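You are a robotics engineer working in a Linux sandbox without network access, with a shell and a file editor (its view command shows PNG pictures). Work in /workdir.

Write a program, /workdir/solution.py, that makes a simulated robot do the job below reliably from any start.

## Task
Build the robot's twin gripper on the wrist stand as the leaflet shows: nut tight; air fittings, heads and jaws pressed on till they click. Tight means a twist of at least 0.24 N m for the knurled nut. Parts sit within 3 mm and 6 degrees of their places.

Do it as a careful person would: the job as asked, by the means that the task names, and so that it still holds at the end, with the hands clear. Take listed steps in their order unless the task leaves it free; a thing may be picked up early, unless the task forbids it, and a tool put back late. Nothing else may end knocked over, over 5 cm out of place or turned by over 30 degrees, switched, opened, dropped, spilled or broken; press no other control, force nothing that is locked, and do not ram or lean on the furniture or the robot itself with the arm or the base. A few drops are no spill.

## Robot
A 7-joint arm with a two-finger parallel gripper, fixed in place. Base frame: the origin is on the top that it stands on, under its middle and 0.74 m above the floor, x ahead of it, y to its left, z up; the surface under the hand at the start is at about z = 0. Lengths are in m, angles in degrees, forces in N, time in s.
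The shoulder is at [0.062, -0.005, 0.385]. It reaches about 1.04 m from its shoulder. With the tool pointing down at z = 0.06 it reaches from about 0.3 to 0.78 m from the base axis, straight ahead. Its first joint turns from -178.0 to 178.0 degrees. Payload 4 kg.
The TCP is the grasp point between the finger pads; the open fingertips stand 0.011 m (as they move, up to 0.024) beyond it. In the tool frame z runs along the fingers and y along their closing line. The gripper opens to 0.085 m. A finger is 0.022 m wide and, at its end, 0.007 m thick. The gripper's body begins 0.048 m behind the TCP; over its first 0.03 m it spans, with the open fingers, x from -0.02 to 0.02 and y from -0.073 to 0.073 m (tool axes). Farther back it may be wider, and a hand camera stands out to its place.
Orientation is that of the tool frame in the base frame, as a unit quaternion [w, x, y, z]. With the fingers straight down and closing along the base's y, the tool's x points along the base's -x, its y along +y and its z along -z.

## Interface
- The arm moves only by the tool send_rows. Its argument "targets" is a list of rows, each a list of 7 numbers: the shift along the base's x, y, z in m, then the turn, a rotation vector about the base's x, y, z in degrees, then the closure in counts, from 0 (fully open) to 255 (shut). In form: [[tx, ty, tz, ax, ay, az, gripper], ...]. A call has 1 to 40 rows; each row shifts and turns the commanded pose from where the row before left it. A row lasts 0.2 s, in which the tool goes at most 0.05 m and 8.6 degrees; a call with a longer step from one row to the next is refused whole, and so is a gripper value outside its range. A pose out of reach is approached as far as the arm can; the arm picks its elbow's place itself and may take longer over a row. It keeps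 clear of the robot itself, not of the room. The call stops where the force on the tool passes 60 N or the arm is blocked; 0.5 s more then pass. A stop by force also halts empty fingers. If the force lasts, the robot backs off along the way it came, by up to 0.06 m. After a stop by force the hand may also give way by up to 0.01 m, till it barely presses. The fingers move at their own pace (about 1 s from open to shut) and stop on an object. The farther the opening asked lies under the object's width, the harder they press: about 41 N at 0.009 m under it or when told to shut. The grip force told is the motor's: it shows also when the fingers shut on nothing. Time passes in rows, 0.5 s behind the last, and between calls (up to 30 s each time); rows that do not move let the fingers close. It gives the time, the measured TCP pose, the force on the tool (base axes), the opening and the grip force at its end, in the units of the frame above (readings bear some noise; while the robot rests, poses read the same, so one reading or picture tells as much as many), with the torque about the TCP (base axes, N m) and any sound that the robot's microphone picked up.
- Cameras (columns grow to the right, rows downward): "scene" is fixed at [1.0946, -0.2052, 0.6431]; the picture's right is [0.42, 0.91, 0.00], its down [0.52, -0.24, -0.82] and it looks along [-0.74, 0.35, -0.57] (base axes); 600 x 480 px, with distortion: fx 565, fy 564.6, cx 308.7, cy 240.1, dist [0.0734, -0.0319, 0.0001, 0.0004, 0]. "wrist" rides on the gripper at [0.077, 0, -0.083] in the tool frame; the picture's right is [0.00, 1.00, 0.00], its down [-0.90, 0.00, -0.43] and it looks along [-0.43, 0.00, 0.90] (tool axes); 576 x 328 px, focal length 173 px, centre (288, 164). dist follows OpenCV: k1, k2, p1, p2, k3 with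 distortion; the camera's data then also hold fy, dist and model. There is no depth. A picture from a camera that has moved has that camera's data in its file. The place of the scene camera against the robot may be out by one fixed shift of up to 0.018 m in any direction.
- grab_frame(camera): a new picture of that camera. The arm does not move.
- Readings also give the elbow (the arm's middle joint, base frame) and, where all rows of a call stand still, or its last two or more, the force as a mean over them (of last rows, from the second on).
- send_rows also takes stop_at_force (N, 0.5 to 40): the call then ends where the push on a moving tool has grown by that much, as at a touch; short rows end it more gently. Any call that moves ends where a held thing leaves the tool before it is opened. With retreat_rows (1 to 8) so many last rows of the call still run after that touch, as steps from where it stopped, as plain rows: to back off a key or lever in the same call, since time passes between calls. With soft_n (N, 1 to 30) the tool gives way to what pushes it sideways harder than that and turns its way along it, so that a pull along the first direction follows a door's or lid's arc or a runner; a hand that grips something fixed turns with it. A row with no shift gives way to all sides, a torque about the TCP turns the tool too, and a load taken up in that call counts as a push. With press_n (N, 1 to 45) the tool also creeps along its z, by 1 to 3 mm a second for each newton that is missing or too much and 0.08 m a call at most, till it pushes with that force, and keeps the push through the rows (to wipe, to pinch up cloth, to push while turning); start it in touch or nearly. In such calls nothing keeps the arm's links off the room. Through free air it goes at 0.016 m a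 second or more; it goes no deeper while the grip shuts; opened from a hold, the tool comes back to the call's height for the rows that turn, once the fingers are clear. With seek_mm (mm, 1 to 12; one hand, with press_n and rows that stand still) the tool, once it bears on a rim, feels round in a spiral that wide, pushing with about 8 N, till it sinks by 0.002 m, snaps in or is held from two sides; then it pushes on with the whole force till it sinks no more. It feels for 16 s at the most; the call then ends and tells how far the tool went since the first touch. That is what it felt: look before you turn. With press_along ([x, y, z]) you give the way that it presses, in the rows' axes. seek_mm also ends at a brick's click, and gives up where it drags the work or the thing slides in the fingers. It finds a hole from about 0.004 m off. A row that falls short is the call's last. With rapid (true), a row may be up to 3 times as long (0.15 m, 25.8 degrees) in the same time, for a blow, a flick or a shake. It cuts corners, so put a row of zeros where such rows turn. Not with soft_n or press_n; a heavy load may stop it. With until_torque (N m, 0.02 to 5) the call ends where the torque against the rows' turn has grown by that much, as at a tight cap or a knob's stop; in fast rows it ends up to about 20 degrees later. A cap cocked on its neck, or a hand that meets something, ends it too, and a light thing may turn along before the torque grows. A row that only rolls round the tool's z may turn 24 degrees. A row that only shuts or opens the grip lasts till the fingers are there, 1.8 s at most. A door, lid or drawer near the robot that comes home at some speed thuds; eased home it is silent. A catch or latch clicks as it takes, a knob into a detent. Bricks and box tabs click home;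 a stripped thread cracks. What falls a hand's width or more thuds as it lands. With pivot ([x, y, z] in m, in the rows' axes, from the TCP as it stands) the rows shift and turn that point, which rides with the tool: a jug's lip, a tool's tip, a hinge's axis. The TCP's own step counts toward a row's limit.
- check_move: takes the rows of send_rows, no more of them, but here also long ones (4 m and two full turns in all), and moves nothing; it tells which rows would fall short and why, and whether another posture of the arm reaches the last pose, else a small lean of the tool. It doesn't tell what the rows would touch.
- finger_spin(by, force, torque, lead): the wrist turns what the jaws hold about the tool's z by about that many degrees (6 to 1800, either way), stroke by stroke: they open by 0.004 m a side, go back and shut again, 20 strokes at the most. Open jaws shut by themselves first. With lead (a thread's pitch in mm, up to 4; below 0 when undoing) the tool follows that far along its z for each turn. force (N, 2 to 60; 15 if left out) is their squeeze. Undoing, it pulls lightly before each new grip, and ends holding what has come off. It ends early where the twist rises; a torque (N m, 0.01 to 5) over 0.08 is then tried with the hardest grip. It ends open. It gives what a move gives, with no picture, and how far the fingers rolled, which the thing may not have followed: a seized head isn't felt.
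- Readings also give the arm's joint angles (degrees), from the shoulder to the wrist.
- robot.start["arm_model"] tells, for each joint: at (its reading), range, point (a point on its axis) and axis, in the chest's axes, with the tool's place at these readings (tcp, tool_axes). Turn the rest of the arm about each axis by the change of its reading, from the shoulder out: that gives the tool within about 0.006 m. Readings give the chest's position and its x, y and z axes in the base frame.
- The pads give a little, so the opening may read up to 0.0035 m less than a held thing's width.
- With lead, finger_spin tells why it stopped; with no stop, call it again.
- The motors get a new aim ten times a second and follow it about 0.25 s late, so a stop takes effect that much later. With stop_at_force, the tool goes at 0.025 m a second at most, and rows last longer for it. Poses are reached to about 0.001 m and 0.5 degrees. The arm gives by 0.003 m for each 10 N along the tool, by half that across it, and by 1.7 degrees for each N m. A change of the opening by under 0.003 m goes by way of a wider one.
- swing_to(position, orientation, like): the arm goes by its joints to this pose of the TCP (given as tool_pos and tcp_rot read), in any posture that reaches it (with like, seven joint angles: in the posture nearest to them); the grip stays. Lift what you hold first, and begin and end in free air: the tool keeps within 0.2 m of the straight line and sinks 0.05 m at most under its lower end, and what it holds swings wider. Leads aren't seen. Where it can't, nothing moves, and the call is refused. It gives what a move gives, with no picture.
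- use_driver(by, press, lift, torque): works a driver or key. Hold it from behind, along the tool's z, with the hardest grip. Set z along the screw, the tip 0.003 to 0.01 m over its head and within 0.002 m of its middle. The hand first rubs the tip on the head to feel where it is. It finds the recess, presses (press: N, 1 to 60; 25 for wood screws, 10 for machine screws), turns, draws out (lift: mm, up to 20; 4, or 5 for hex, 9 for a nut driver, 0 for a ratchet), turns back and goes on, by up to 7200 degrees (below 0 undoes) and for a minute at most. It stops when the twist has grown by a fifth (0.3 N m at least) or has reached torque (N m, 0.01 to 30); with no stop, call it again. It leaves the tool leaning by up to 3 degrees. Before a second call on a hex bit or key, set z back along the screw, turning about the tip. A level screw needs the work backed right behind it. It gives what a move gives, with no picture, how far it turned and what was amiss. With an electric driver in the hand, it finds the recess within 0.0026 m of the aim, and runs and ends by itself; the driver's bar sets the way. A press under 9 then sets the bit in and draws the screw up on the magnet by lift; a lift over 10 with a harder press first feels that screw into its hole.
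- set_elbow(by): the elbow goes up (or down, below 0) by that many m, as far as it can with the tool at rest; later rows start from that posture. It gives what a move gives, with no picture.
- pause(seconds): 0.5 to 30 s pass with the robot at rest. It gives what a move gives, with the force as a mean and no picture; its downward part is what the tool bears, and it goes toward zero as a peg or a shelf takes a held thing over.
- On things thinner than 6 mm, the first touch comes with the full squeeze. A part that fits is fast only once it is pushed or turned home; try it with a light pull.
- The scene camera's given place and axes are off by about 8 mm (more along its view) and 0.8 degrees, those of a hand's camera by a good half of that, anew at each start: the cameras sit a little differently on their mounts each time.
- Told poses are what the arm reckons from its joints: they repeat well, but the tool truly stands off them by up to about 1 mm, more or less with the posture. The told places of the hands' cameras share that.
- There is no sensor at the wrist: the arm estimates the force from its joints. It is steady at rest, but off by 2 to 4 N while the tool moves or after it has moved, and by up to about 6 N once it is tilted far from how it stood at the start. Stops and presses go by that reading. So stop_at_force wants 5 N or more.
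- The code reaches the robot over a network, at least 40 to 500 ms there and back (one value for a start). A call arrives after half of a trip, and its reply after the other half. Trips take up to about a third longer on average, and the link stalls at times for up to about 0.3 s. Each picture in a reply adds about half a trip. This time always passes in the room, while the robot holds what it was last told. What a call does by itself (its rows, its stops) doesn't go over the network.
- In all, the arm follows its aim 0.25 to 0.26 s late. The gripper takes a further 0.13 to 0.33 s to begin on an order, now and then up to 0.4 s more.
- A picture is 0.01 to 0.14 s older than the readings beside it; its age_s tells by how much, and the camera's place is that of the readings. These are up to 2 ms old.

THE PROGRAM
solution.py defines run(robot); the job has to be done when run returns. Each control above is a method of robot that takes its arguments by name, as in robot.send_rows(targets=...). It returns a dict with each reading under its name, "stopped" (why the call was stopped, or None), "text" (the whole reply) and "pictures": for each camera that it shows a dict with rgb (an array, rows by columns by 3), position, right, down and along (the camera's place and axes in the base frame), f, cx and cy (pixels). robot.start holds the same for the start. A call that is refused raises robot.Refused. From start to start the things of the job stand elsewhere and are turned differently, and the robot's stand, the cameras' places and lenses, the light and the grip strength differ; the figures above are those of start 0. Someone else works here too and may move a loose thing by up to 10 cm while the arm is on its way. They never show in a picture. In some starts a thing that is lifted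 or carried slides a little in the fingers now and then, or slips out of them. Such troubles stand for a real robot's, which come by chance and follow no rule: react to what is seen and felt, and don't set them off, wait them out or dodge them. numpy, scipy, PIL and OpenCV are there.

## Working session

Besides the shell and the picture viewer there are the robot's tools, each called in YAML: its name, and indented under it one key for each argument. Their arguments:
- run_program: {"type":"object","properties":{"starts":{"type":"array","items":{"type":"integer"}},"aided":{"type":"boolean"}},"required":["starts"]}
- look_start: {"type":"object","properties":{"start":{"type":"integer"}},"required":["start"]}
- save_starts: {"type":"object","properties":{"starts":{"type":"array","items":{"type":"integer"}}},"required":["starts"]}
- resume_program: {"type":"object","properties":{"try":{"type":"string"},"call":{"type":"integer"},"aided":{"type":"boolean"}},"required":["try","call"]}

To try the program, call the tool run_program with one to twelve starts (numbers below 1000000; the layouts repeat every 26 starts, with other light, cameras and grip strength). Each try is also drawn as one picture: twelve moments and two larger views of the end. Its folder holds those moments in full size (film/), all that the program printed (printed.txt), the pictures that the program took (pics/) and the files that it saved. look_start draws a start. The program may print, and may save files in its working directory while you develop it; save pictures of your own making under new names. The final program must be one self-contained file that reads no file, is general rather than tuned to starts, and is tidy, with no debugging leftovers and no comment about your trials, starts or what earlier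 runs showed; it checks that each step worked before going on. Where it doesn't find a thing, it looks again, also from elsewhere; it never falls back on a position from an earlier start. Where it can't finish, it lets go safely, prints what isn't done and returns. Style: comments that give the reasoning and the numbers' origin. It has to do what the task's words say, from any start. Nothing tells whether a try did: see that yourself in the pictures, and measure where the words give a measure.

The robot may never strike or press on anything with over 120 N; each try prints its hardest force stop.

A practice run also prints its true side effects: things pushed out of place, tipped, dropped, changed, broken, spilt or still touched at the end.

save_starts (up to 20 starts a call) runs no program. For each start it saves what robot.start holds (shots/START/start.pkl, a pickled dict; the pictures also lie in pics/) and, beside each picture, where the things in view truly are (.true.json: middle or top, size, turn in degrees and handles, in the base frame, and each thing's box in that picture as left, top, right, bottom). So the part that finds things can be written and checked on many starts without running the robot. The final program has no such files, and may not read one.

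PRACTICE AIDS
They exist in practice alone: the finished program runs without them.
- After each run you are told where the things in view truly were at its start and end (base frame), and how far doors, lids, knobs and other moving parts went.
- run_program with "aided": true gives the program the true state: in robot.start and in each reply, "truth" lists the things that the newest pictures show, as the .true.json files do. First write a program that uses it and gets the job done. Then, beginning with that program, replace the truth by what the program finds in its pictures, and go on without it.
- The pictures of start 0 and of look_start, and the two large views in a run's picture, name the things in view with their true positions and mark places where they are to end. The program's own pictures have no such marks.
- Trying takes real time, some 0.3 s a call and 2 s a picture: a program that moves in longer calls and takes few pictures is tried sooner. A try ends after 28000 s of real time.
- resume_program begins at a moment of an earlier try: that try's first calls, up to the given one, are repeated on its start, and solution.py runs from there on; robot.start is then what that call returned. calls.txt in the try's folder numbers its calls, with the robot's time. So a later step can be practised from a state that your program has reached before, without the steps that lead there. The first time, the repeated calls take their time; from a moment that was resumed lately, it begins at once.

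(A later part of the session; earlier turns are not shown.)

```bash
cd /workdir; cat src/10_geometry.py src/15_colours.py src/20_shapes.py
```

```text
"""Builds the twin gripper on the wrist stand, in the order of the leaflet.

Everything on the table is known by its shape alone. The hand camera finds each
thing by its colours, then fits its edges. The same shapes serve to plan grasps
and paths that touch nothing else. Every step is checked by what the robot
feels, hears and sees; a part that has been moved or has slipped out is looked
for again, stood up if need be, and fitted anew.

Lengths are in m and angles in degrees, except that shapes are written in mm.
Poses are 4 x 4 matrices.
"""
import copy
import itertools
from dataclasses import dataclass, field
from functools import cached_property, lru_cache, partial

import cv2
import numpy as np
from scipy.spatial import ConvexHull
from scipy.spatial.distance import cdist
from scipy.spatial.transform import Rotation

MM = 0.001
norm = np.linalg.norm


class Trouble(Exception):
    """A step went wrong; the message says how."""


# ---------------------------------------------------------------- geometry

def shift(x=0.0, y=0.0, z=0.0):
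    pose = np.eye(4)
    pose[:3, 3] = x, y, z
    return pose


def turn(axis, degrees):
    i, j = {"x": (1, 2), "y": (2, 0), "z": (0, 1)}[axis]
    cos, sin = np.cos(np.radians(degrees)), np.sin(np.radians(degrees))
    pose = np.eye(4)
    pose[i, i], pose[i, j], pose[j, i], pose[j, j] = cos, -sin, sin, cos
    return pose


def twist(offset, rotation_vector):
    pose = shift(*offset)
    pose[:3, :3] = cv2.Rodrigues(np.radians(np.array(rotation_vector, float)))[0]
    return pose


def inverse(pose):
    back = np.eye(4)
    back[:3, :3] = pose[:3, :3].T
    back[:3, 3] = -pose[:3, 3] @ pose[:3, :3]
    return back


def moved(pose, points):
    return points @ pose[:3, :3].T + pose[:3, 3]


def step_between(a, b):
    """The shift and the rotation vector, both in base axes, from pose a to pose b."""
    rotation = Rotation.from_matrix(b[:3, :3] @ a[:3, :3].T)
    return b[:3, 3] - a[:3, 3], rotation.as_rotvec(degrees=True)


def nudged(pose, offset, rotation_vector=(0, 0, 0)):
    """The pose shifted, and turned about its own origin, in base axes."""
    result = twist(pose[:3, 3] + offset, rotation_vector)
    result[:3, :3] = result[:3, :3] @ pose[:3, :3]
    return result


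def bearing(vector):
    return np.degrees(np.arctan2(vector[1], vector[0]))


def wrapped(degrees):
    return (degrees + 180) % 360 - 180


def angle_of(cosine):
    return np.degrees(np.arccos(np.clip(cosine, -1, 1)))


# ----------------------------------------------------------------- colours

# A colour is log(red/green), log(blue/green) and log(brightness), each less the table's,
# which cancels the light and the camera's cast. Each entry is (mean, spread), measured on
# pictures of the things: first for faces that look up, then for those that look sideways
# and pick up the table's green. The dowels' sides mirror it outright.
STEEL_TOP = (0.2, 0.17, 0.25), (0.035, 0.03, 0.4)
MATERIALS = {
    "steel": (STEEL_TOP, ((0.1, 0.1, -0.35), (0.09, 0.08, 0.35))),
    "mirror": (STEEL_TOP, ((0.0, 0.03, -0.38), (0.05, 0.035, 0.2))),
    "black": (((0.19, 0.2, -0.7), (0.05, 0.05, 0.35)), ((-0.01, 0.06, -1.4), (0.09, 0.08, 0.42))),
    "white": (((0.22, 0.11, 0.6), (0.03, 0.025, 0.25)), ((0.19, 0.07, 0.05), (0.04, 0.03, 0.35))),
    "paper": (((0.25, 0.08, 0.45), (0.03, 0.025, 0.3)), ((0.23, 0.07, 0.1), (0.05, 0.04, 0.45))),
    "brass": (((0.42, -0.72, -0.1), (0.08, 0.28, 0.45)), ((0.22, -0.7, -0.7), (0.11, 0.32, 0.3))),
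    "teal": (((-0.36, 0.02, -0.05), (0.2, 0.05, 0.2)), ((-0.15, -0.12, -0.4), (0.2, 0.2, 0.28))),
    "blue": (((-0.1, 0.62, -0.3), (0.17, 0.2, 0.35)), ((-0.29, 0.65, -0.8), (0.15, 0.2, 0.32))),
    "orange": (((0.75, -0.35, -0.2), (0.18, 0.3, 0.35)), ((0.75, -0.55, -0.7), (0.2, 0.3, 0.35))),
    "hole": (((0.15, 0.05, -1.0), (0.2, 0.4, 0.7)),) * 2,
}
BRASS_GLINT = (0.26, -0.1, 0.75), (0.06, 0.15, 0.15)        # where it mirrors a lamp
# The table itself, by share of its area: lit, in shadow, and under a lamp's glare.
TABLE_COLOURS = ((0.72, (0, 0, 0), (0.022, 0.018, 0.12)),
                 (0.22, (-0.01, 0, -0.45), (0.03, 0.025, 0.33)),
                 (0.06, (0.04, 0.03, 0.15), (0.03, 0.025, 0.15)))
ODD_COLOUR = 0.02       # the density of anything else: a share of 0.3 over the whole range
# Colours are looked up in bins, which are finest near the table's own tint.
TINTS = 0.1 * np.sinh(np.linspace(-3.3, 3.3, 49))
SHADES = np.linspace(-2.4, 1.2, 25)


def colour_tables():
    """For each bin: how well it agrees with each material (-1 to 1), and if it is no table.

    Rows go by material, sideways and then upward. Bin 0 stands for a pixel that tells nothing.
    """
    bins = np.stack(np.meshgrid(TINTS, TINTS, SHADES, indexing="ij"), -1).reshape(-1, 3)

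    def density(mean, spread):
        return np.exp(-(((bins - mean) / spread) ** 2).sum(1) / 2) / np.prod(spread) / 15.75

    table = sum(share * density(*colour) for share, *colour in TABLE_COLOURS)
    rows = []
    for name, (top, side) in MATERIALS.items():
        for upward in (0.25, 0.85):
            own = upward * density(*top) + (1 - upward) * density(*side)
            if name == "brass" and upward > 0.5:
                own += 0.05 * density(*BRASS_GLINT)
            rows.append((own - table - ODD_COLOUR) / (own + table + ODD_COLOUR))
    agreement, foreign = np.array(rows, np.float32), table < ODD_COLOUR
    agreement[:, 0], foreign[0] = 0, False
    return agreement, foreign


AGREEMENT, FOREIGN = colour_tables()


def colour_bins(image):
    """Each pixel's colour bin, the table's brightness, and a mask of the bare table."""
    logs = np.log(image + 6)        # the 6 calms the grain of dark pixels
    red, blue, shade = logs[..., 0] - logs[..., 1], logs[..., 2] - logs[..., 1], logs.mean(2)
    # Under every cast the table is greener than this, and nothing else of any size is.
    green = (red < -0.1) & (blue < 0.03) & (red + blue < -0.25) & (image[..., 1] > 20)
    if green.mean() < 0.005:
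        return np.zeros(green.shape, np.uint16), float(image.mean()), green
    red, blue = red - np.median(red[green]), blue - np.median(blue[green])
    bare = green & (np.hypot(red, blue) < 0.06)
    # The arm casts wide soft shadows, so brightness is judged against the table nearby.
    sums = np.dstack([bare * shade, bare]).astype(np.float32)[::4, ::4]
    sums = cv2.GaussianBlur(sums, (0, 0), 8) + np.float32([np.median(shade[green]), 1]) / 50
    shade = shade - cv2.resize(sums[..., 0] / sums[..., 1], shade.shape[::-1])
    index = [np.searchsorted((marks[1:] + marks[:-1]) / 2, values)
             for marks, values in ((TINTS, red), (TINTS, blue), (SHADES, shade))]
    bins = np.ravel_multi_index(index, (len(TINTS), len(TINTS), len(SHADES)))
    return bins.astype(np.uint16), float(np.median(image[..., 1][green])), bare


# ------------------------------------------------------------------ shapes

class Solid:
    """A union of convex pieces, each given by its corners in mm."""

    def __init__(self, pieces):
        self.hulls = [ConvexHull(np.array(piece) * MM) for piece in pieces]
        faces = [np.unique(hull.equations.round(7), axis=0) for hull in self.hulls]
        self.planes = np.vstack(faces).astype(np.float32)
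        self.first = np.cumsum([0] + [len(f) for f in faces[:-1]])
        self.corners = np.vstack([hull.points for hull in self.hulls])
        self.middle = (self.corners.min(0) + self.corners.max(0)) / 2
        self.radius = norm(self.corners - self.middle, axis=1).max()

    def heights(self, points):
        """How far each point (columns) lies above each face (rows)."""
        return self.planes[:, :3] @ points.T.astype(np.float32) + self.planes[:, 3:]

    def gaps(self, points):
        """Distance of each point from each piece: below 0 inside, too small near corners."""
        return np.maximum.reduceat(self.heights(points), self.first)

    def hides(self, points, eye):
        """Whether the line from each point to the eye runs through a piece."""
        # The pieces are shrunk a little, so that a face doesn't hide its own points.
        start = self.heights(points) + 0.3 * MM
        fall = start - (self.heights(eye[None]) + 0.3 * MM)
        crossing = start / np.where(np.abs(fall) < 1e-9, 1e-9, fall)
        enter = np.maximum.reduceat(np.where(fall > -1e-9, crossing, 0), self.first)
        leave = np.minimum.reduceat(np.where(fall <= -1e-9, crossing, 1), self.first)
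        return (np.maximum(enter, 0) < np.minimum(leave, 1)).any(0)


class Shape(Solid):
    """A solid of (material, corners) pieces, with points every `step` mm on faces and edges."""

    def __init__(self, pieces, step):
        super().__init__([corners for _, corners in pieces])
        self.step = step * MM
        faces, edges = [], []
        for index, hull in enumerate(self.hulls):
            points, normals = self._face_points(hull)
            bare = self.gaps(points + 0.05 * MM * normals).min(0) > 0
            material = np.full(len(points), list(MATERIALS).index(pieces[index][0]))
            faces.append([a[bare] for a in (points, normals, material)])
            samples = self._edge_points(hull)
            gaps = self.gaps(samples[0])
            gaps[index] = 1
            # Where two pieces of one material meet, the seam doesn't show.
            alike = np.array([piece[0] == pieces[index][0] for piece in pieces])
            bare = (gaps > np.where(alike, 0.02 * MM, -0.02 * MM)[:, None]).all(0)
            edges.append([a[bare] for a in samples])
        self.skin, self.normals, self.materials = map(np.concatenate, zip(*faces))
        self.edges, self.runs, self.flanks = map(np.concatenate, zip(*edges))
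        self.sharp = (self.flanks[:, 0] * self.flanks[:, 1]).sum(1) < np.cos(np.radians(25))
        self.cloud = np.vstack([self.skin, self.edges[self.sharp]])

    def _face_points(self, hull):
        a, b, c = hull.points[hull.simplices].transpose(1, 0, 2)
        areas = np.cumsum(norm(np.cross(b - a, c - a), axis=1) / 2)
        count = np.arange(0.5, areas[-1] / self.step ** 2)
        which = np.searchsorted(areas, count * self.step ** 2)
        # Multiples of these two numbers (the R2 sequence) cover a square evenly.
        uv = count[:, None] * [0.7548777, 0.5698403] % 1
        uv = np.where(uv.sum(1, keepdims=True) > 1, 1 - uv, uv)
        points = a[which] + uv[:, :1] * (b - a)[which] + uv[:, 1:] * (c - a)[which]
        return points, hull.equations[which, :3]

    def _edge_points(self, hull):
        """Points on the edges, the piece of edge each stands for, and both faces' normals."""
        samples = []
        for face, corner in itertools.product(range(len(hull.simplices)), range(3)):
            other = hull.neighbors[face, corner]
            flanks = hull.equations[[face, other], :3]
            if other > face and flanks[0] @ flanks[1] < 0.9999:
                a, b = hull.points[np.delete(hull.simplices[face], corner)]
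                count = max(1, round(norm(b - a) / self.step))
                samples += [(a + (b - a) * (i + 0.5) / count, (b - a) / count, flanks)
                            for i in range(count)]
        return [np.array(column) for column in zip(*samples)]

    def outline(self, eye):
        """Indices of the edge points that show from the eye: creases and silhouettes."""
        facing = ((eye - self.edges)[:, None] * self.flanks).sum(2) > 0
        shown = np.flatnonzero((facing[:, 0] != facing[:, 1]) | (self.sharp & facing[:, 0]))
        return shown[~self.hides(self.edges[shown], eye)]


def prism(outline, bottom, top):
    return [(x, y, z) for x, y in outline for z in (bottom, top)]


def block(length, width, bottom, top, x=0, y=0, cut=0):
    """An upright box whose four upright edges are cut off by `cut`."""
    a, b = length / 2, width / 2
    quarter = {(a - cut, b), (a, b - cut)}
    return prism([(x + i * u, y + j * v) for u, v in quarter
                  for i in (-1, 1) for j in (-1, 1)], bottom, top)


def lathe(*profile, x=0, y=0, sides=24):
    """A turned piece from its (radius, height) profile."""
    angles = np.arange(sides) * 2 * np.pi / sides
    return [(x + r * np.cos(a), y + r * np.sin(a), z) for r, z in profile for a in angles]


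def bore(radius, height, x=0, y=0):
    """The mouth of a hole: a disc that barely stands out of the face it lies in."""
    return "hole", lathe((radius, height - 0.1), (radius, height + 0.1), x=x, y=y, sides=16)


def tenon(length, width, bottom, top, chamfer, x=0, y=0):
    return "steel", (block(length, width, bottom, top - chamfer, x, y)
                     + block(length - 2 * chamfer, width - 2 * chamfer, bottom, top, x, y))


# All sizes below were measured by fitting these shapes to close pictures of
# the things. Each origin is the middle of the underside.

def stand_shape():
    """The big dowel hole, and so the blue side, lies toward -x."""
    return Shape([("steel", block(130, 110, 0, 10, cut=12)),
                  ("steel", lathe((33, 10), (33, 42))),
                  ("steel", lathe((46.6, 42), (46.6, 60), sides=48)),
                  ("steel", lathe((5, 60), (5, 95), (4, 96))),
                  bore(9.1, 60, x=-31), bore(7, 60, x=31)]
                 + [bore(2.4, 13, x, y) for x in (-50, 50) for y in (-40, 40)], 4)


def leaflet_shape():
    """A card that leans back over its foot; it is read from -y."""
    return Shape([("paper", [(x, y, z) for x in (-210, 210)
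                             for y, z in ((-96, 2), (-92, 0), (50, 265), (54, 263))]),
                  ("paper", block(420, 186, 0, 3, y=3))], 8)


def holder_shape():
    return Shape([("paper", block(194, 50, 0, 16, cut=5))], 5)


def dowel_shape(radius):
    return Shape([("mirror", lathe((radius - 1.25, 0), (radius, 1.25),
                                   (radius, 30.75), (radius - 1.25, 32)))], 1.5)


def bar_shape():
    pieces = [("steel", block(254, 44, 0, 12, cut=6))]
    for colour, x in (("blue", -69.6), ("orange", 69.6)):
        pieces += [(colour, block(42.4, 44.2, -0.1, 12.1, x)),
                   tenon(16, 28, 12, 21, 2, np.sign(x) * 69)]
    holes = ((4.15, -113), (8.2, -31), (5.45, 0), (6.2, 31), (4.15, 113))
    return Shape(pieces + [bore(radius, 12, x) for radius, x in holes], 3)


def washer_shape():
    return Shape([("black", lathe((15, 0), (15, 10))), bore(6, 0), bore(6, 10)], 2)


def nut_shape():
    return Shape([("brass", lathe((10, 0), (10, 9))), ("brass", lathe((17.5, 9), (17.5, 22))),
                  bore(5.4, 0), bore(5.4, 22)], 2)


def fitting_shape():
    """Stem, hexagon (taken as round, as its turn doesn't matter), barrel and cap."""
    return Shape([("brass", lathe((3, 0), (3, 11))), ("brass", lathe((8.2, 11), (8.2, 21.6))),
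                  ("brass", lathe((7, 21.6), (7, 33))), ("teal", lathe((7.6, 33), (7.6, 37))),
                  bore(2.9, 37)], 1.5)


def head_shape(colour):
    pieces = [(colour, block(42, 84, 0, 31, cut=3) + block(42, 82, 0, 32, cut=3)),
              ("black", block(22.8, 76, 32, 34))]
    for y in (-28, 28):
        pieces += [("steel", block(28, 24, 34, 44.2, y=y)), tenon(14, 8.3, 44.2, 55, 1.3, y=y)]
    return Shape(pieces, 2.5)


def jaw_shape(colour):
    """A foot and, above it, two wedges that leave a vee on either side."""
    wedge = [(0, 4), (9.7, 9), (14, 9), (14, -9), (9.7, -9), (0, -4)]
    return Shape([(colour, block(28, 18, 0, 16))]
                 + [(colour, prism([(side * x, y) for x, y in wedge], 16, 44))
                    for side in (-1, 1)], 2)


def mount_shape():
    """What carries the arm, in the base frame: pedestal, plate, the arm's foot and a post."""
    return Shape([("black", lathe((110, 0), (110, 70))),
                  ("black", block(220, 347, 68, 102, 10, 42.5)),
                  ("white", lathe((52, 100), (52, 400), x=60)),
                  ("black", lathe((46, 100), (46, 112), x=-60, y=160)),
                  ("blue", lathe((30, 100), (30, 900), x=-60, y=160))], 8)


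def fingertip(opening):
    """How far the fingertips stand beyond the TCP: each swings on a link 57.1 mm long."""
    return 0.011 + np.sqrt(0.0571 ** 2 - (opening / 2 - 0.0049) ** 2) - 0.0435


@lru_cache(maxsize=None)
def _hand(opening, whole):
    half, tip = opening / 2, fingertip(opening * MM) / MM
    swing = np.arctan2(44, 37) - np.arctan2(tip + 32.5, half - 4.9)
    knuckle = 30.6 + 32 * np.cos(-0.19 - swing), -83.5 + 32 * np.sin(-0.19 - swing)
    # Outlines of one finger in the tool's y and z, each with its half width in x.
    finger = [(11, [(half, tip), (half + 7, tip), (half + 11, tip - 10), (half + 13, tip - 37.5),
                    (half, tip - 37.5)]),
              (13.5, [(half + 1, tip - 37), (half + 14, tip - 37), (half + 31, tip - 47),
                      (half + 31, tip - 57), (half + 1, tip - 50)]),
              (19.5, [(half + 2, tip - 39), (half + 13, tip - 39), (half + 31, tip - 52),
                      (knuckle[0] + 8, knuckle[1] + 4), (knuckle[0] + 8, knuckle[1] - 8),
                      (20, -92), (7, -77)])]
    pieces = [[(x, side * y, z) for y, z in outline for x in (-depth, depth)]
              for side in (-1, 1) for depth, outline in finger]
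    pieces.append(block(76, 76, -90, -60, cut=16))             # palm
    if whole:
        pieces += [lathe((46, -330), (46, -85), sides=8),      # gripper body and wrist
                   block(74, 36, -128, -82, x=67),             # hand camera
                   block(50, 100, -175, -132, x=58),           # the arm's own camera
                   block(30, 40, -132, -83, x=-44)]            # plug
    return Shape([("black", piece) for piece in pieces], 12) if whole else Solid(pieces)


def hand(opening, whole=True):
    """The hand in the tool frame, from the given sizes and from pictures of it.

    Unless whole, only as much of it as the hand camera sees.
    """
    return _hand(int(round(opening / MM)), whole)
```

```bash
cd /workdir; cat src/30_vision.py src/35_things.py src/40_arm.py
```

```text
# ---------------------------------------------------------------- pictures

# The hand camera as the task gives it; it is tilted by 25.5 degrees toward the fingers.
CAMERA_MOUNT = shift(0.077, 0, -0.084) @ turn("y", -25.5) @ turn("z", 90)


class Camera:
    """Where the hand camera sits on the tool; calibrated anew at each start."""

    def __init__(self):
        self.mount = CAMERA_MOUNT


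class View:
    """A picture of the hand camera, with the tool's pose and opening at that moment."""

    def __init__(self, picture, camera, tool, opening):
        self.camera, self.tool, self.opening = camera, tool, opening
        self.focal = picture["f"]
        self.centre = np.array([picture["cx"], picture["cy"]]) - 0.5   # as an array index
        self.size = np.array(picture["rgb"].shape[1::-1])
        self.image = cv2.GaussianBlur(picture["rgb"].astype(np.float32), (0, 0), 0.6)
        self.colours, self.brightness, self.bare = colour_bins(self.image)

    @property
    def pose(self):
        return self.tool @ self.camera.mount

    def imagined_at(self, tool):
        """The same view from another tool pose, to tell what would be in sight there."""
        view = copy.copy(self)
        view.tool = tool
        return view

    def pixels(self, points):
        """Where points in the camera's frame show; those behind it land far outside."""
        return self.focal * points[..., :2] / np.maximum(points[..., 2:], 1e-4) + self.centre

    def locate(self, points):
        """Row and column of points in the base frame, and whether they are in the picture."""
        pixels = np.rint(self.pixels(moved(inverse(self.pose), points))).astype(int)
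        kept = np.clip(pixels, 2, self.size - 3)
        return (kept[..., 1], kept[..., 0]), (pixels == kept).all(-1)

    def paint(self, mask, solid, pose):
        """Marks the pixels that a solid covers."""
        to_camera = inverse(self.pose) @ pose
        for hull in solid.hulls:
            corners = moved(to_camera, hull.points)
            if corners[:, 2].min() < 0.01:
                # Cut off what is behind the camera, along lines between the corners.
                steps = np.linspace(0, 1, 12)[:, None, None, None]
                corners = (corners + steps * (corners[:, None] - corners)).reshape(-1, 3)
                corners = corners[corners[:, 2] > 0.01]
            if len(corners):
                outline = cv2.convexHull(np.rint(self.pixels(corners)).astype(np.int32))
                cv2.fillConvexPoly(mask, outline, 1)

    def find_edges(self, pixels, normals, reach):
        """The offset along each normal to the best edge within reach, and its contrast."""
        offsets = np.arange(-reach - 1, reach + 1.01, 0.25)
        lines = pixels[:, None] + offsets[:, None] * normals[:, None]
        sideways = normals[:, None, ::-1] * [-0.7, 0.7]
        profiles = sum(cv2.remap(self.image, (lines + k * sideways).astype(np.float32), None,
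                                 cv2.INTER_CUBIC) for k in (-1, 0, 1)) / 3
        slope = norm(profiles[:, 4:] - profiles[:, :-4], axis=2) / self.brightness
        before, here, after = slope[:, :-2], slope[:, 1:-1], slope[:, 2:]
        offsets = offsets[3:-3]
        merit = here * ((here > before) & (here >= after)) * np.exp(-(offsets / reach) ** 2)
        best = np.arange(len(pixels)), merit.argmax(1)
        bend = np.minimum(before[best] - 2 * here[best] + after[best], -1e-9)
        offset = offsets[best[1]] + 0.125 * (before[best] - after[best]) / bend
        contrast = here[best] * (merit[best] > 0)
        return offset * (contrast > 0), contrast


@dataclass
class Sighting:
    """A shape in a view. `place` turns the unknowns into its pose in the camera's frame."""
    view: View
    shape: Shape
    place: callable
    others: list        # (solid, pose in the base frame) of all that may hide it

    def edge_points(self, unknowns):
        """Indices of the shape's edge points that should show in the picture."""
        place = self.place(unknowns)
        shown = self.shape.outline(inverse(place)[:3, 3])
        points = moved(place, self.shape.edges[shown])
        pixels = self.view.pixels(points)
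        free = ((pixels > 4) & (pixels < self.view.size - 5)).all(1)
        fingers = hand(self.view.opening, whole=False), self.view.tool
        sight = place[:3, :3] @ self.shape.middle + place[:3, 3]
        for solid, pose in self.others + [fingers]:
            back = inverse(pose) @ self.view.pose
            middle = moved(inverse(back), solid.middle)
            nearest = np.clip(middle @ sight / (sight @ sight), 0, 1) * sight
            if free.any() and norm(middle - nearest) < solid.radius + self.shape.radius:
                free[free] = ~solid.hides(moved(back, points[free]), back[:3, 3])
        return shown[free]


def fit_edges(sightings, spread, reaches):
    """Finds the unknowns that lay the shapes' edges on those in the pictures.

    The unknowns start at 0 and are expected within `spread`. Each round looks for edges
    within the next of `reaches` (pixels). Returns the unknowns and the share of the
    shapes' edges that the pictures bear out.
    """
    spread = np.array(spread, float)
    scaled, borne_out = np.zeros(len(spread)), 0.0
    for reach in reaches:
        slopes, misses, shares, contrasts = [], [], [], []
        for sighting in sightings:
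            unknowns, view, shape = scaled * spread, sighting.view, sighting.shape
            shown = sighting.edge_points(unknowns)
            if len(shown) == 0:
                continue
            points, place = shape.edges[shown], sighting.place(unknowns)
            pixels = view.pixels(moved(place, points))
            runs = view.pixels(moved(place, points + shape.runs[shown])) - pixels
            lengths = norm(runs, axis=1) + 1e-9
            normals = runs[:, ::-1] * [-1, 1] / lengths[:, None]
            miss, contrast = view.find_edges(pixels, normals, reach)
            # Points nearer than 2 pixels tell the same; grain alone gives a contrast of 0.03.
            share = np.minimum(lengths / 2, 1)
            shares.append(share)
            contrasts.append(contrast)
            misses.append(miss)
            slopes.append(np.column_stack([
                ((view.pixels(moved(sighting.place(unknowns + step), points)) - pixels)
                 * normals).sum(1) * 100 for step in np.diag(spread / 100)]))
        if not misses:
            return scaled * spread, 0.0
        slope, miss, share, contrast = map(np.concatenate, (slopes, misses, shares, contrasts))
        weight = share * np.clip((contrast - 0.035) / 0.1, 0, 1)
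        change, noise = np.zeros(len(spread)), max(reach / 4, 0.4)
        for _ in range(6):
            # Cauchy weights: shadows and chamfers give edges that aren't in the shapes.
            trust = weight / (noise ** 2 + (miss - slope @ change) ** 2) / 4
            change = np.linalg.solve((slope.T * trust) @ slope + np.eye(len(spread)),
                                     (slope.T * trust) @ miss - scaled)
        scaled = scaled + change
        met = (contrast > 0.05) & (np.abs(miss - slope @ change) < 0.8)
        borne_out = share[met].sum() / share.sum()
    return scaled * spread, borne_out


def match_colours(shape, poses, evidence, count):
    """How well the shape's colours agree with the pictures, for each of the poses.

    `evidence` pairs views with their colour bins, and `count` points of the surface are
    tried. Returns three sums over pixels: the agreement, the area that could be judged,
    and the area that faces the cameras.
    """
    chosen = np.linspace(0, len(shape.skin) - 1, count).astype(int)
    patch = shape.step ** 2 * len(shape.skin) / count
    axes = np.float32(poses[:, :3, :3].transpose(0, 2, 1))
    points = np.float32(shape.skin[chosen] @ axes + poses[:, None, :3, 3])
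    normals = np.float32(shape.normals[chosen]) @ axes
    rows = 2 * shape.materials[chosen] + (normals[..., 2] > 0.45)
    sums = np.zeros((3, len(poses)))
    for view, colours in evidence:
        rays = np.float32(view.pose[:3, 3]) - points
        area = (np.maximum(np.einsum("pnk,pnk->pn", rays, normals), 0)
                * np.einsum("pnk,pnk->pn", rays, rays) ** -1.5 * patch * view.focal ** 2)
        where, inside = view.locate(points)
        bins = colours[where] * inside
        sums += [(area * factor).sum(1) for factor in (AGREEMENT[rows, bins], bins > 0, 1)]
    return sums


def spill_over(shape, pose, evidence):
    """The share of the pixels around the shape that aren't table: high if it's part of more."""
    around = []
    for view, colours in evidence:
        mask = np.zeros(colours.shape, np.uint8)
        view.paint(mask, shape, pose)
        ring = cv2.dilate(mask, np.ones((11, 11))) > cv2.dilate(mask, np.ones((5, 5)))
        around.append(colours[ring & (colours > 0)])
    around = np.concatenate(around)
    return FOREIGN[around].sum() / (len(around) + 1)


# ------------------------------------------------------------------ things

@dataclass(frozen=True)
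class Grip:
    """A way to hold a part: the pads close on its upright axis between two heights."""
    across: float           # bearing of the closing line, in the part's own frame
    width: float            # these four in mm
    low: float
    high: float
    offset: float = 0       # along the part's x, for a long part
    cost: float = 0         # how much worse than the best way it holds
    free_below: float = 0   # the fingers stay above this height, where the part is wider


@dataclass(eq=False)
class Kind:
    name: str
    shape: Shape
    period: int                 # it looks the same after this turn; 15 stands for round
    grips: tuple = ()
    falls: tuple = ()           # (axis, degrees) of the other ways it can come to lie
    reversible: bool = False    # whether it is the same upside down
    clicks: bool = False
    sunk: float = 0             # mm: how much of it the fingers must leave free at its seat
    lead_in: float = 0          # mm: how far above its seat it first meets the assembly

    def rests(self):
        """Its poses at rest on the table, upright first, each with its middle over 0."""
        result = []
        for axis, degrees in (("x", 0),) + self.falls:
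            corners = moved(turn(axis, degrees), self.shape.corners)
            x, y, _ = moved(turn(axis, degrees), self.shape.middle)
            result.append(shift(-x, -y, -corners[:, 2].min()) @ turn(axis, degrees))
        return result

    def twins(self, reversed_too=False):
        """The motions that map it onto itself."""
        turns = [turn("z", degrees) for degrees in range(0, 360, self.period)]
        if reversed_too and self.reversible:
            over = shift(z=2 * self.shape.middle[2]) @ turn("y", 180)
            turns += [over @ one for one in turns]
        return turns


@dataclass(eq=False)
class Thing:
    kind: Kind
    pose: np.ndarray = None     # None while it isn't known
    base: Kind = None           # what it goes onto
    seat: np.ndarray = None     # where it belongs, in the stand's frame
    seated: bool = False
    last_seen: np.ndarray = None
    tries: list = field(default_factory=list)       # tool poses from which a grasp failed

    @property
    def middle(self):
        return moved(self.pose, self.kind.shape.middle)


SIDE, END, OVER = ("y", 90), ("x", 90), ("y", 180)
LEAFLET = Kind("leaflet", leaflet_shape(), 360)
STAND = Kind("wrist stand", stand_shape(), 180)
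HOLDER = Kind("dowel holder", holder_shape(), 180)
MOUNT = Kind("robot's mount", mount_shape(), 360)
THICK_DOWEL, THIN_DOWEL = (
    Kind(name, dowel_shape(width / 2), 15, (Grip(90, width, 1.5, 30.5),), (SIDE,),
         reversible=True, sunk=13, lead_in=13)
    for name, width in (("thick dowel", 16), ("thin dowel", 12)))
BAR = Kind("carrier bar", bar_shape(), 360,
           tuple(Grip(across, 44, 0, 12, offset, abs(offset) / 15)
                 for across in (90, -90) for offset in (0, 20, -20, 40, -40, 70, -70, 105, -105)),
           (("x", 180),), lead_in=36)
WASHER = Kind("thick washer", washer_shape(), 15, (Grip(90, 30, 0, 10),), (SIDE,),
              reversible=True, lead_in=24)
NUT = Kind("knurled nut", nut_shape(), 15, (Grip(90, 35.5, 9, 22),), (SIDE, OVER),
           sunk=6, lead_in=5)
FITTING = Kind("air fitting", fitting_shape(), 15, (Grip(90, 15, 22, 37),), (SIDE, OVER),
               clicks=True, sunk=11, lead_in=10)
BLUE_HEAD, ORANGE_HEAD = (
    Kind(colour + " gripper head", head_shape(colour), 180,
         (Grip(0, 42, 4, 31), Grip(90, 64.3, 45, 54, cost=12, free_below=45.5)), (SIDE, END, OVER),
         clicks=True, sunk=16, lead_in=9)
    for colour in ("blue", "orange"))
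BLACK_JAW, WHITE_JAW = (
    Kind(colour + " vee jaw", jaw_shape(colour), 180,
         (Grip(0, 28, 12, 43), Grip(90, 18, 2, 16, cost=1)), (END, SIDE, OVER),
         clicks=True, lead_in=11)
    for colour in ("black", "white"))

# The leaflet's steps: each part, what it goes onto, and its seat in the stand's frame (mm, from
# the shapes and from where the parts come to rest). The nut's is where it meets the thread.
STEPS = [(kind, base, shift(x * MM, y * MM, z * MM)) for kind, base, x, y, z in (
    (THICK_DOWEL, STAND, -31, 0, 47), (THIN_DOWEL, STAND, 31, 0, 47), (BAR, STAND, 0, 0, 60),
    (WASHER, BAR, 0, 0, 72), (NUT, BAR, 0, 0, 91),
    (FITTING, BAR, -113, 0, 62), (FITTING, BAR, 113, 0, 62),
    (BLUE_HEAD, BAR, -69, 0, 72), (ORANGE_HEAD, BAR, 69, 0, 72),
    (BLACK_JAW, BLUE_HEAD, -69, -28, 116), (BLACK_JAW, BLUE_HEAD, -69, 28, 116),
    (WHITE_JAW, ORANGE_HEAD, 69, -28, 116), (WHITE_JAW, ORANGE_HEAD, 69, 28, 116))]
NUT_TRAVEL = 0.009      # six turns of its thread take it down onto the washer
NUT_PITCH = 1.5         # mm
NUT_TORQUE = 0.3        # N m: a quarter over what the task asks


# --------------------------------------------------------------------- arm

# The arm's lengths, read off its arm_model: shoulder to elbow, elbow to wrist, wrist to TCP.
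SHOULDER = np.array([0.06, 0.0, 0.385])
UPPER_ARM, FOREARM, WRIST_TO_TCP = 0.4208, 0.3143, 0.3095
FULL_OPENING = 0.085
OPENING_PER_COUNT = 0.000337        # measured; close to the same all along the stroke
POINTING_DOWN = turn("x", 180)


def stance_of(pose):
    """A tool pose in terms that suit the arm, so that paths straight in them are easy for it.

    They are the wrist's bearing and distance from the shoulder's axis, the TCP's height,
    the tool's lean (two parts of a rotation vector) and its spin. At spin 0 the hand
    camera faces away from the robot; the last joint ends at a spin of about 175.
    """
    wrist = pose[:3, 3] - WRIST_TO_TCP * pose[:3, 2] - SHOULDER
    local = turn("z", -bearing(wrist)) @ pose
    hinge = np.array([local[1, 2], -local[0, 2], 0])
    lean = hinge / max(norm(hinge), 1e-9) * angle_of(-local[2, 2])
    spin = bearing((twist((0, 0, 0), -lean) @ local)[:, 0])
    return np.array([bearing(wrist), norm(wrist[:2]), pose[2, 3], lean[0], lean[1], spin])


def pose_of(stance):
    heading, distance, height, lean_x, lean_y, spin = stance
    pose = (turn("z", heading) @ twist((distance, 0, 0), (lean_x, lean_y, 0))
            @ turn("z", spin) @ POINTING_DOWN)
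    pose[:2, 3] += SHOULDER[:2] + WRIST_TO_TCP * pose[:2, 2]
    pose[2, 3] = height
    return pose


def elbow_and_wrist(pose, strict=True):
    """Where they are with the elbow straight up; if strict, None near a joint's end."""
    wrist = pose[:3, 3] - WRIST_TO_TCP * pose[:3, 2]
    span = norm(wrist - SHOULDER)
    # These spans bend the elbow by 140 and 15 degrees; its range is 2 to 145.
    if strict and not 0.271 < span < 0.729:
        return None
    out = (wrist - SHOULDER) / span
    up = np.array([0, 0, 1]) - out[2] * out
    along = (UPPER_ARM ** 2 - FOREARM ** 2 + span ** 2) / (2 * span)
    elbow = SHOULDER + along * out + abs(UPPER_ARM ** 2 - along ** 2) ** 0.5 * up / norm(up)
    # The wrist bends by 117 degrees at most.
    if strict and angle_of((wrist - elbow) @ pose[:3, 2] / FOREARM) > 110:
        return None
    return elbow, wrist


def paced(poses, stride, swing):
    """Poses along the given ones, a row apart, that start and end gently.

    A row covers at most `stride` m and `swing` degrees.
    """
    steps = [step_between(a, b) for a, b in zip(poses, poses[1:])]
    marks = np.cumsum([0] + [max(norm(s) / stride, norm(r) / swing, 1e-6) for s, r in steps])
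    count = max(1, int(marks[-1]))
    while True:
        pace = np.minimum(np.minimum(np.arange(1, count + 1), np.arange(count, 0, -1)) / 3, 1)
        if pace.sum() >= marks[-1]:
            break
        count += 1
    result = []
    for mark in np.cumsum(pace) / pace.sum() * marks[-1]:
        i = min(np.searchsorted(marks, mark) - 1, len(steps) - 1)
        part = (mark - marks[i]) / (marks[i + 1] - marks[i])
        result.append(nudged(poses[i], steps[i][0] * part, steps[i][1] * part))
    return result


class Arm:
    """The robot's controls, in terms of tool poses."""

    def __init__(self, robot):
        self.robot = robot
        self.closure = 0
        self.sounds = ""
        self.note(robot.start)
        self.aim = self.pose        # the commanded pose, which the rows shift

    def note(self, reply):
        w, x, y, z = reply["tcp_rot"]
        self.pose = shift(*reply["tool_pos"])
        self.pose[:3, :3] = Rotation.from_quat([x, y, z, w]).as_matrix()
        self.opening = reply["width"]
        self.joints = reply["joint angles"]
        self.elbow = np.array(reply["elbow"])
        self.force = np.array(reply["wrist_force"])
        self.sounds += str(reply.get("heard") or "")
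        self.text = reply["text"]
        return reply["stopped"]

    def follow(self, poses, **guard):
        """Goes through the poses, one a row. Returns why it stopped early, or None."""
        for first in range(0, len(poses), 40):
            path = [self.aim] + poses[first:first + 40]
            rows = [[*map(float, np.concatenate(step_between(a, b))), self.closure]
                    for a, b in zip(path, path[1:])]
            stopped = self.note(self.robot.send_rows(targets=rows, **guard))
            if stopped and "row's line" in self.text:
                line = paced(path, 0.2 * MM, 0.2)
                self.aim = min(line, key=lambda pose: norm((pose - self.pose)[:3, 3]))
            else:
                self.aim = self.pose if stopped else path[-1]
            if stopped:
                return stopped
        return None

    def move(self, poses, stride, swing=4, **guard):
        """Goes along the poses at `stride` m and `swing` degrees a row."""
        return self.follow(paced([self.aim] + poses, stride, swing), **guard)

    def set_opening(self, opening):
        self.closure = int(np.clip(round((FULL_OPENING - opening) / OPENING_PER_COUNT), 0, 255))
        return self.follow([self.aim])

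    def trust_readings(self):
        """In free air the tool is where it was sent, give or take 0.6 mm and a slow drift."""
        offset, rotation = step_between(self.aim, self.pose)
        share = 1 if norm(offset) > 3 * MM or norm(rotation) > 1.5 else 0.3
        self.aim = nudged(self.aim, offset * share, rotation * share)

    def raise_elbow(self):
        """Turning the tool swings the elbow out; the plans count on it being up."""
        for _ in range(3):
            links = elbow_and_wrist(self.pose, strict=False)
            if norm(self.elbow - links[0]) < 0.05:
                return
            self.note(self.robot.set_elbow(by=0.3))

    def stance(self, pose):
        """The stance of a pose near the present one, with the spin wound as it is now."""
        stance = stance_of(pose)
        now = stance_of(self.pose)[5]
        # Past a half turn, the last joint's side tells which way it is wound.
        if abs(now) > 150 and now * self.joints[6] < 0:
            now -= 360 * np.sign(now)
        stance[5] = now + wrapped(stance[5] - now)
        return stance
```

```bash
cd /workdir; cat src/50_world.py src/60_room.py
```

```text
# ------------------------------------------------------------------- world

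def inside(polygon, points):
    """How far the points lie inside a convex outline, given by its sides' equations."""
    return -(points[..., :2] @ polygon[:, :2].T + polygon[:, 2]).max(-1)


def table_points(bare, focal, centre, pose):
    """Where the bare table of a picture lies, as far out as the arm can get."""
    solid = cv2.erode(bare.astype(np.uint8), np.ones((9, 9), np.uint8))
    rows, columns = np.nonzero(solid[::4, ::4])
    rays = np.column_stack([(4 * np.column_stack([columns, rows]) - centre) / focal,
                            np.ones(len(rows))]) @ pose[:3, :3].T
    rays = rays[rays[:, 2] < -0.3 * norm(rays, axis=1)]
    points = (pose[:3, 3] - rays * pose[2, 3] / rays[:, 2:])[:, :2]
    return points[norm(points, axis=1) < 1.3]


def table_grid(table, step):
    """Points of the table's top within the arm's reach, a step apart."""
    marks = np.arange(-1.1, 1.1, step)
    points = np.stack(np.meshgrid(marks, marks, [0.0]), -1).reshape(-1, 3)
    points = points[norm(points[:, :2] - SHOULDER[:2], axis=1) < 1.04]
    return points[inside(table, points) > 0]


class World:
    """What is known of the table and the things on it, and the pictures it rests on."""

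    def __init__(self):
        self.camera = Camera()
        self.views = []
        self.table_corners, self.table = np.zeros((0, 2)), None
        self.wall = None
        self.leaflet, self.stand, self.holder = Thing(LEAFLET), Thing(STAND), Thing(HOLDER)
        self.parts = [Thing(kind, None, base, seat) for kind, base, seat in STEPS]
        self.things = [Thing(MOUNT, np.eye(4)), self.leaflet, self.stand, self.holder, *self.parts]

    def known(self, *but):
        return [thing for thing in self.things if thing.pose is not None and thing not in but]

    def missing(self):
        return [thing for thing in self.things if thing.pose is None]

    def forget(self, thing):
        """The thing isn't where it was, and the pictures so far would mislead."""
        thing.last_seen, thing.pose, thing.seated = thing.middle, None, False
        self.views = []

    def widen_table(self, points):
        points = np.vstack([self.table_corners, points])
        if len(points) > 3:
            hull = ConvexHull(points)
            self.table_corners, self.table = points[hull.vertices], hull.equations

    def add_view(self, view):
        """Takes a view in; a loose thing that it shows to be gone is forgotten."""
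        for thing in (self.holder, *self.parts):
            if thing.pose is not None and not thing.seated and self.is_gone(thing, view):
                self.forget(thing)
        self.views = self.views[-23:] + [view]
        self.widen_table(table_points(view.bare, view.focal, view.centre, view.pose))

    def is_gone(self, thing, view):
        def contradicts(evidence):
            agreement, judged, facing = match_colours(thing.kind.shape, thing.pose[None],
                                                      [evidence], 200)[:, 0]
            return judged > max(60, facing / 2) and agreement < 0

        # The first test is quick, but takes no account of what may hide the thing.
        return contradicts((view, view.colours)) and contradicts(self.evidence(view, thing))

    def evidence(self, view, *but):
        """The view's colour bins, blank where the hand, known things or the room show."""
        blank = np.zeros(view.colours.shape, np.uint8)
        view.paint(blank, hand(view.opening, whole=False), view.tool)
        for thing in self.known(*but):
            view.paint(blank, thing.kind.shape, thing.pose)
        top = np.zeros_like(blank)
        view.paint(top, Solid([prism(self.table_corners / MM, -1, 0)]), np.eye(4))
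        return view, view.colours * (cv2.dilate(blank | (top == 0), np.ones((5, 5))) == 0)

    def sightings(self, thing, views, place):
        """The thing in these views, for fit_edges; `place` turns unknowns into its pose."""
        others = [(other.kind.shape, other.pose) for other in self.known(thing)]
        return [Sighting(view, thing.kind.shape,
                         lambda x, back=inverse(view.pose): back @ place(x), others)
                for view in views]

    def refit(self, thing, pose, views, reaches, doubt=0.004):
        """The pose shifted and turned on the table to fit the edges, and the share that fits."""
        centre = moved(pose, thing.kind.shape.middle)
        is_round = thing.kind.period == 15 and abs(pose[2, 2]) > 0.99

        def place(x):
            return (shift(*(centre + [x[0], x[1], 0])) @ turn("z", x[2]) @ shift(*-centre)
                    @ pose)

        swing = 0.01 if is_round else np.degrees(doubt / thing.kind.shape.radius)
        unknowns, share = fit_edges(self.sightings(thing, views, place),
                                    (doubt, doubt, swing), reaches)
        return place(unknowns), share

    def strangers(self, evidence, points):
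        """Those points of the table above which the pictures show something not yet known."""
        found = np.zeros(len(points), bool)
        # Of a dowel only the top differs from the table, so two heights are tried.
        for height in (0.010, 0.031):
            raised, votes, total = points + [0, 0, height], 0, 1e-9
            for view, colours in evidence:
                where, seen = view.locate(raised)
                bins = colours[where] * seen
                weight = (bins > 0) / ((raised - view.pose[:3, 3]) ** 2).sum(1) ** 2
                votes, total = votes + weight * FOREIGN[bins], total + weight
            found |= votes / total > 0.55
        return points[found]

    def guesses(self, kind, rest, seeds, evidence):
        """Poses of a kind, resting so over the seeds, in the order that its colours suit."""
        shape = kind.shape
        footprint = np.ptp(moved(rest, shape.corners)[:, :2], axis=0)
        step = np.clip(footprint.min() / 4, 0.003, 0.025)
        seeds = seeds[np.unique(np.rint(seeds / step), axis=0, return_index=True)[1]]
        period = kind.period if abs(rest[2, 2]) > 0.99 else 360
        swing = min(np.degrees(step / footprint.max()) * 3, 30)
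        yaws = np.arange(0, period, swing) if period > 15 else np.zeros(1)
        moves = np.array(list(itertools.product((-step, 0, step), (-step, 0, step),
                                                (-swing, 0, swing) if period > 15 else (0,))))

        def poses_at(spots):
            turns, which = np.unique(spots[:, 2], return_inverse=True)
            poses = np.array([turn("z", yaw) @ rest for yaw in turns])[which]
            poses[:, :2, 3] += spots[:, :2]
            return poses

        def ranked(spots, count):
            """The spots whose colours agree at all, the best first."""
            scores = np.concatenate([match_colours(shape, poses_at(batch), evidence, count)[0]
                                     for batch in np.array_split(spots, len(spots) // 2000 + 1)])
            return spots[np.argsort(-scores)[:max(1, (scores > 5).sum())]]

        spots = ranked(np.column_stack([np.repeat(seeds[:, :2], len(yaws), 0),
                                        np.tile(yaws, len(seeds))]), 60)
        while len(spots):
            best = ranked(spots[:60], 300)[:3]
            for scale in (1 / 2, 1 / 2, 1 / 4, 1 / 8):
                best = ranked((best[:, None] + moves * scale).reshape(-1, 3), 300)[:1]
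            yield poses_at(best)[0]
            spots = spots[norm(spots[:, :2] - best[0, :2], axis=1) > max(shape.radius, 0.03)]

    def recognise(self, things, fallen=False):
        """Looks for these things in the pictures at hand. `fallen`: not only upright."""
        seeds, found = table_grid(self.table, 0.003), {}
        while True:
            evidence = [self.evidence(view) for view in self.views[-9:]]
            seeds = self.strangers(evidence, seeds)
            wanted = {thing.kind: thing for thing in things if thing.pose is None}
            if not wanted or not len(seeds):
                return
            # Guesses are kept from round to round, but all are made anew before giving up.
            if not any(score > 0 for score, _ in found.values()):
                found = {}
            for kind in wanted.keys() - found.keys():
                found[kind] = max(
                    (self.judge(wanted[kind], pose, evidence)
                     for rest in kind.rests()[:None if fallen else 1]
                     for pose in itertools.islice(self.guesses(kind, rest, seeds, evidence), 3)),
                    key=lambda verdict: verdict[0])
            # What explains the most pixels goes first: a small shape can hide in a big thing.
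            best = wanted[max(found, key=lambda kind: found[kind][0])]
            score, pose = found.pop(best.kind)
            if score <= 0:
                return
            best.pose = pose
            found = {kind: (score, pose) for kind, (score, pose) in found.items()
                     if norm(moved(pose, kind.shape.middle) - best.middle)
                     > kind.shape.radius + best.kind.shape.radius + 0.02}

    def judge(self, thing, pose, evidence):
        """Fits a guess to the edges. Returns its score, 0 unless all bears it out, and pose."""
        shape = thing.kind.shape
        sums = np.array([match_colours(shape, pose[None], [one], 300)[:, 0] for one in evidence])
        if sums[:, 0].sum() < max(0.1 * sums[:, 1].sum(), 5):
            return 0, pose
        best = [evidence[i] for i in np.argsort(-sums[:, 1])[:2] if sums[i, 1] > 0]
        pose, share = self.refit(thing, pose, [view for view, _ in best], (4, 2.5, 1.5))
        agreement, judged, _ = match_colours(shape, pose[None], evidence, 600)[:, 0]
        in_sight = (sums[:, 1] / sums[:, 2]).max()
        spill = spill_over(shape, pose, best)
        DEBUG(thing, pose, agreement, judged, share, in_sight, spill)
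        # Right guesses meet over 0.7 of their edges and wrong ones about half. The two biggest
        # things are found before the camera is calibrated, when it is a few pixels off.
        if thing in (self.leaflet, self.stand):
            good = agreement > max(0.5 * judged, 2500) and share > 0.25 and spill < 0.4
        else:
            good = (agreement > max(0.25 * judged, 15) and share - spill / 2 > 0.6
                    and in_sight > 0.35)
        return agreement * share * good, pose

    def confirm(self, part, view):
        """Fits a part anew in a close view; failing that, looks for it all over the view."""
        if part.pose is not None:
            rough = self.refit(part, part.pose, [view], (7, 4))[0]
            score, pose = self.judge(part, rough, [self.evidence(view, part)])
            if score > 0:
                part.pose = pose
                return
            self.forget(part)
            self.views = [view]
        self.recognise([part], fallen=True)

    def calibrate(self, views, reaches):
        """Fits the camera's place on the tool, and the stand's on the table, to its edges."""
        mount, pose = self.camera.mount, self.stand.pose

        def results(x):
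            return mount @ twist(x[:3], x[3:6]), pose @ shift(x[6], x[7]) @ turn("z", x[8])

        def place(x, view):
            new_mount, new_pose = results(x)
            return inverse(view.tool @ new_mount) @ new_pose

        sightings = [Sighting(view, STAND.shape, partial(place, view=view), []) for view in views]
        # The task gives the camera's error as a good half of 8 mm and 0.8 degrees.
        unknowns, share = fit_edges(sightings, [0.005] * 3 + [0.5] * 3 + [0.008, 0.008, 2], reaches)
        self.camera.mount, self.stand.pose = results(unknowns)
        return share

    def refit_best(self, thing, motions, views, reaches, doubt=0.004):
        """Refits a thing from several poses, and keeps the one that the edges bear out best."""
        thing.pose = max((self.refit(thing, thing.pose @ motion, views, reaches, doubt)
                          for motion in motions), key=lambda fit: fit[1])[0]

    def orient_stand(self, views):
        """Settles the stand's turn: its foot is nearly square, and its two holes nearly alike."""
        self.refit_best(self.stand, [turn("z", degrees) for degrees in range(0, 180, 10)],
                        views, (6, 3, 1.5))
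        self.refit_best(self.stand, STAND.twins(), views, (1.5, 1.5))

    def place_wall(self):
        """The leaflet stands with its back to the wall, a good 20 mm from it."""
        # Its ends look much like the wall, so its colours leave it free to slide along.
        self.refit_best(self.leaflet, [shift(x) for x in np.linspace(-0.15, 0.15, 11)],
                        self.views, (12, 8, 4, 2), doubt=0.02)
        normal = self.leaflet.pose[:3, 1]
        self.wall = np.append(normal, -normal @ moved(self.leaflet.pose, np.array([0, 0.116, 0])))

    def clarity(self, view, points, hidden=True):
        """How likely a view is to give away a part at each of the points.

        The thin dowel is sure to be recognised from 0.3 m, and hardly from 0.6 m.
        """
        where, seen = view.locate(points)
        # The fingers reach up to about six tenths of the picture's height.
        seen &= self.evidence(view)[1][where] > 0 if hidden else where[0] < 0.6 * view.size[1]
        return seen * np.interp(norm(points - view.pose[:3, 3], axis=1), (0.3, 0.7), (0.9, 0))

    def unexplored(self, things):
        """Points just above the table, and how much a look at each may help to find things."""
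        points, interest = table_grid(self.table, 0.02), 0
        for thing in things:
            away = 0 if thing.last_seen is None else norm((points - thing.last_seen)[:, :2], axis=1)
            interest = interest + 0.02 + np.exp(-(away / 0.12) ** 2) * np.ones(len(points))
        # Something that shows but isn't recognised yet is worth a closer look.
        evidence = [self.evidence(view) for view in self.views[-9:]]
        strangers = self.strangers(evidence, table_grid(self.table, 0.005))
        interest[cdist(points, strangers).min(1, initial=1) < 0.015] *= 4
        points[:, 2] = 0.015
        for view in self.views:
            interest *= 1 - self.clarity(view, points)
        return points, interest


def DEBUG(*a): pass
# ------------------------------------------------------------------- paths

MARGIN = 0.02           # kept from all things on the way; the arm cuts corners by up to half that
SPIN_LIMIT = 155        # the last joint ends at about 175
UP = np.array([0.0, 0.0, 1.0])


@dataclass
class Body:
    """What moves with the tool: the hand at some opening, and perhaps a part in it."""
    opening: float
    load: Shape = None
    load_pose: np.ndarray = None        # in the tool frame

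    @property
    def floor(self):
        """How low it travels. An empty hand clears any loose part, known or not (55 mm)."""
        return 0.075 if self.load is None else 0.03

    @cached_property
    def cloud(self):
        points = hand(self.opening).cloud
        if self.load is None:
            return points
        return np.vstack([points, moved(self.load_pose, self.load.cloud[::7])])


class Room:
    """The free space as it is known now: points on all things, and a map of their heights."""
    CELL, CELLS = 0.005, 520

    def __init__(self, world, *but):
        self.wall = world.wall
        self.points = np.float32(np.vstack([moved(thing.pose, thing.kind.shape.cloud)
                                            for thing in world.known(*but)]))
        heights = np.zeros((self.CELLS, self.CELLS), np.float32)
        np.maximum.at(heights, self.cells(self.points), self.points[:, 2] + MARGIN)
        size = 2 * round(MARGIN / self.CELL) + 1
        self.heights = cv2.dilate(heights, cv2.getStructuringElement(cv2.MORPH_ELLIPSE,
                                                                     (size, size)))
        # Only the leaflet and the post stand high enough to meet the arm's links.
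        apart = norm(self.points[:, :2] - SHOULDER[:2], axis=1) > 0.07
        self.tall = self.points[apart & (self.points[:, 2] > 0.15)][::9]

    def cells(self, points):
        index = np.clip(np.rint(points[..., :2] / self.CELL) + self.CELLS // 2, 0, self.CELLS - 1)
        return tuple(np.moveaxis(index.astype(int), -1, 0))

    def from_wall(self, points):
        return -(points @ self.wall[:3] + self.wall[3])

    def lift(self, pose, body):
        """How much higher the tool has to be to pass over everything here."""
        points = moved(pose, body.cloud)
        return (np.maximum(self.heights[self.cells(points)], body.floor) - points[:, 2]).max()

    def gap(self, pose, solid):
        """The least distance from a solid at this pose to any thing, up to MARGIN."""
        points = moved(np.float32(inverse(pose)), self.points)
        low, high = solid.corners.min(0) - MARGIN, solid.corners.max(0) + MARGIN
        for axis in (1, 0, 2):
            points = points[(points[:, axis] > low[axis]) & (points[:, axis] < high[axis])]
        return min(solid.gaps(points).min(initial=MARGIN),
                   self.from_wall(moved(pose, solid.corners)).min())

    def reaches(self, pose):
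        """Whether the arm gets there with its links (46 mm in radius) clear of the room."""
        links = elbow_and_wrist(pose)
        if links is None:
            return False
        elbow, wrist = links
        # The elbow may be out by 0.1 m before it is raised again.
        if self.from_wall(elbow) < 0.15 or self.from_wall(wrist) < 0.08:
            return False
        for a, b in ((SHOULDER, elbow), (elbow, wrist)):
            along = np.clip((self.tall - a) @ (b - a) / norm(b - a) ** 2, 0, 1)
            if norm(self.tall - a - along[:, None] * (b - a), axis=1).min() < 0.07:
                return False
        return True

    def way_out(self, pose, body, least=0.002, directions=None):
        """Poses on a straight way from here into the open, and the hand's narrowest gap on it.

        The way is None where the hand would come nearer than `least` to anything, or the
        part in it nearer than it is at first.
        """
        back = -pose[:3, 2]
        if directions is None:
            directions = [back] if back[2] > 0.99 else [back, UP, back * [1, 1, 0.3]]
        loaded = body.load is not None
        leeway = min(self.gap(pose @ body.load_pose, body.load) - MM, least) if loaded else 0
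        for direction in directions:
            way, narrowest = [], MARGIN
            for distance in np.arange(0, 0.35, 0.012):
                way.append(nudged(pose, direction / norm(direction) * distance))
                if not self.reaches(way[-1]):
                    break
                narrowest = min(narrowest, self.gap(way[-1], hand(body.opening)))
                if narrowest < least or (
                        loaded and self.gap(way[-1] @ body.load_pose, body.load) < leeway):
                    break
                if self.lift(way[-1], body) <= 0:
                    return way, narrowest
        return None, 0

    def route(self, start, goal, body):
        """Poses between two stances in the open that arch over all things; None if none do."""
        # How far the hand's outermost points go for a change of 1 in each term of a stance.
        length = np.abs(goal - start) @ [0.012, 1, 1, 0.005, 0.005, 0.002]
        shares = np.linspace(0, 1, int(length / MARGIN) + 8)
        best = None
        for bow in (0, -0.08, 0.08, -0.16, 0.16):
            stances = start + shares[:, None] * (goal - start)
            stances[:, 1] += bow * np.sin(np.pi * shares)
            lifts = np.array([max(self.lift(pose_of(stance), body), 0) for stance in stances])
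            # Once up it stays up till the last thing is passed, and it climbs a step early.
            lifts = np.maximum.reduce([lifts, np.r_[lifts[1:], 0], np.r_[0, lifts[:-1]]])
            needed = stances[:, 2] + lifts
            stances[:, 2] = np.minimum(np.maximum.accumulate(needed),
                                       np.maximum.accumulate(needed[::-1])[::-1])
            poses = [pose_of(stance) for stance in stances]
            cost = lifts.max() + abs(bow) / 2
            if (best is None or cost < best[0]) and all(
                    self.reaches(pose) and self.from_wall(moved(pose, body.cloud)).min() > 0.01
                    for pose in poses[1:-1]):
                best = cost, poses + [pose_of(goal)]
                if cost < 0.12:
                    break

    def free_spots(self, table, stand):
        """Points of the table in easy reach with room to put a part down, the best first."""
        points = table_grid(table, 0.02)
        reach = norm(points[:, :2] - SHOULDER[:2], axis=1)
        points = points[(reach > 0.34) & (reach < 0.66) & (inside(table, points) > 0.05)]
        room = cv2.distanceTransform(np.uint8(self.heights == 0), cv2.DIST_L2, 5) * self.CELL
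        # The finished gripper will stand over the table this far from the stand's middle.
        beyond = np.abs(moved(inverse(stand), points)[:, :2]) - (0.15, 0.07)
        room = np.minimum.reduce([room[self.cells(points)], inside(table, points),
                                  norm(np.maximum(beyond, 0), axis=1)])
        merit = (np.minimum(room, 0.09) - norm(points - stand[:3, 3], axis=1) / 25
                 - np.maximum(norm(points[:, :2] - SHOULDER[:2], axis=1) - 0.58, 0) / 3)
        spots = []
        for point in points[np.argsort(-merit)]:
            if len(spots) < 4 and all(norm(point - spot) > 0.06 for spot in spots):
                spots.append(point)
        return spots
```

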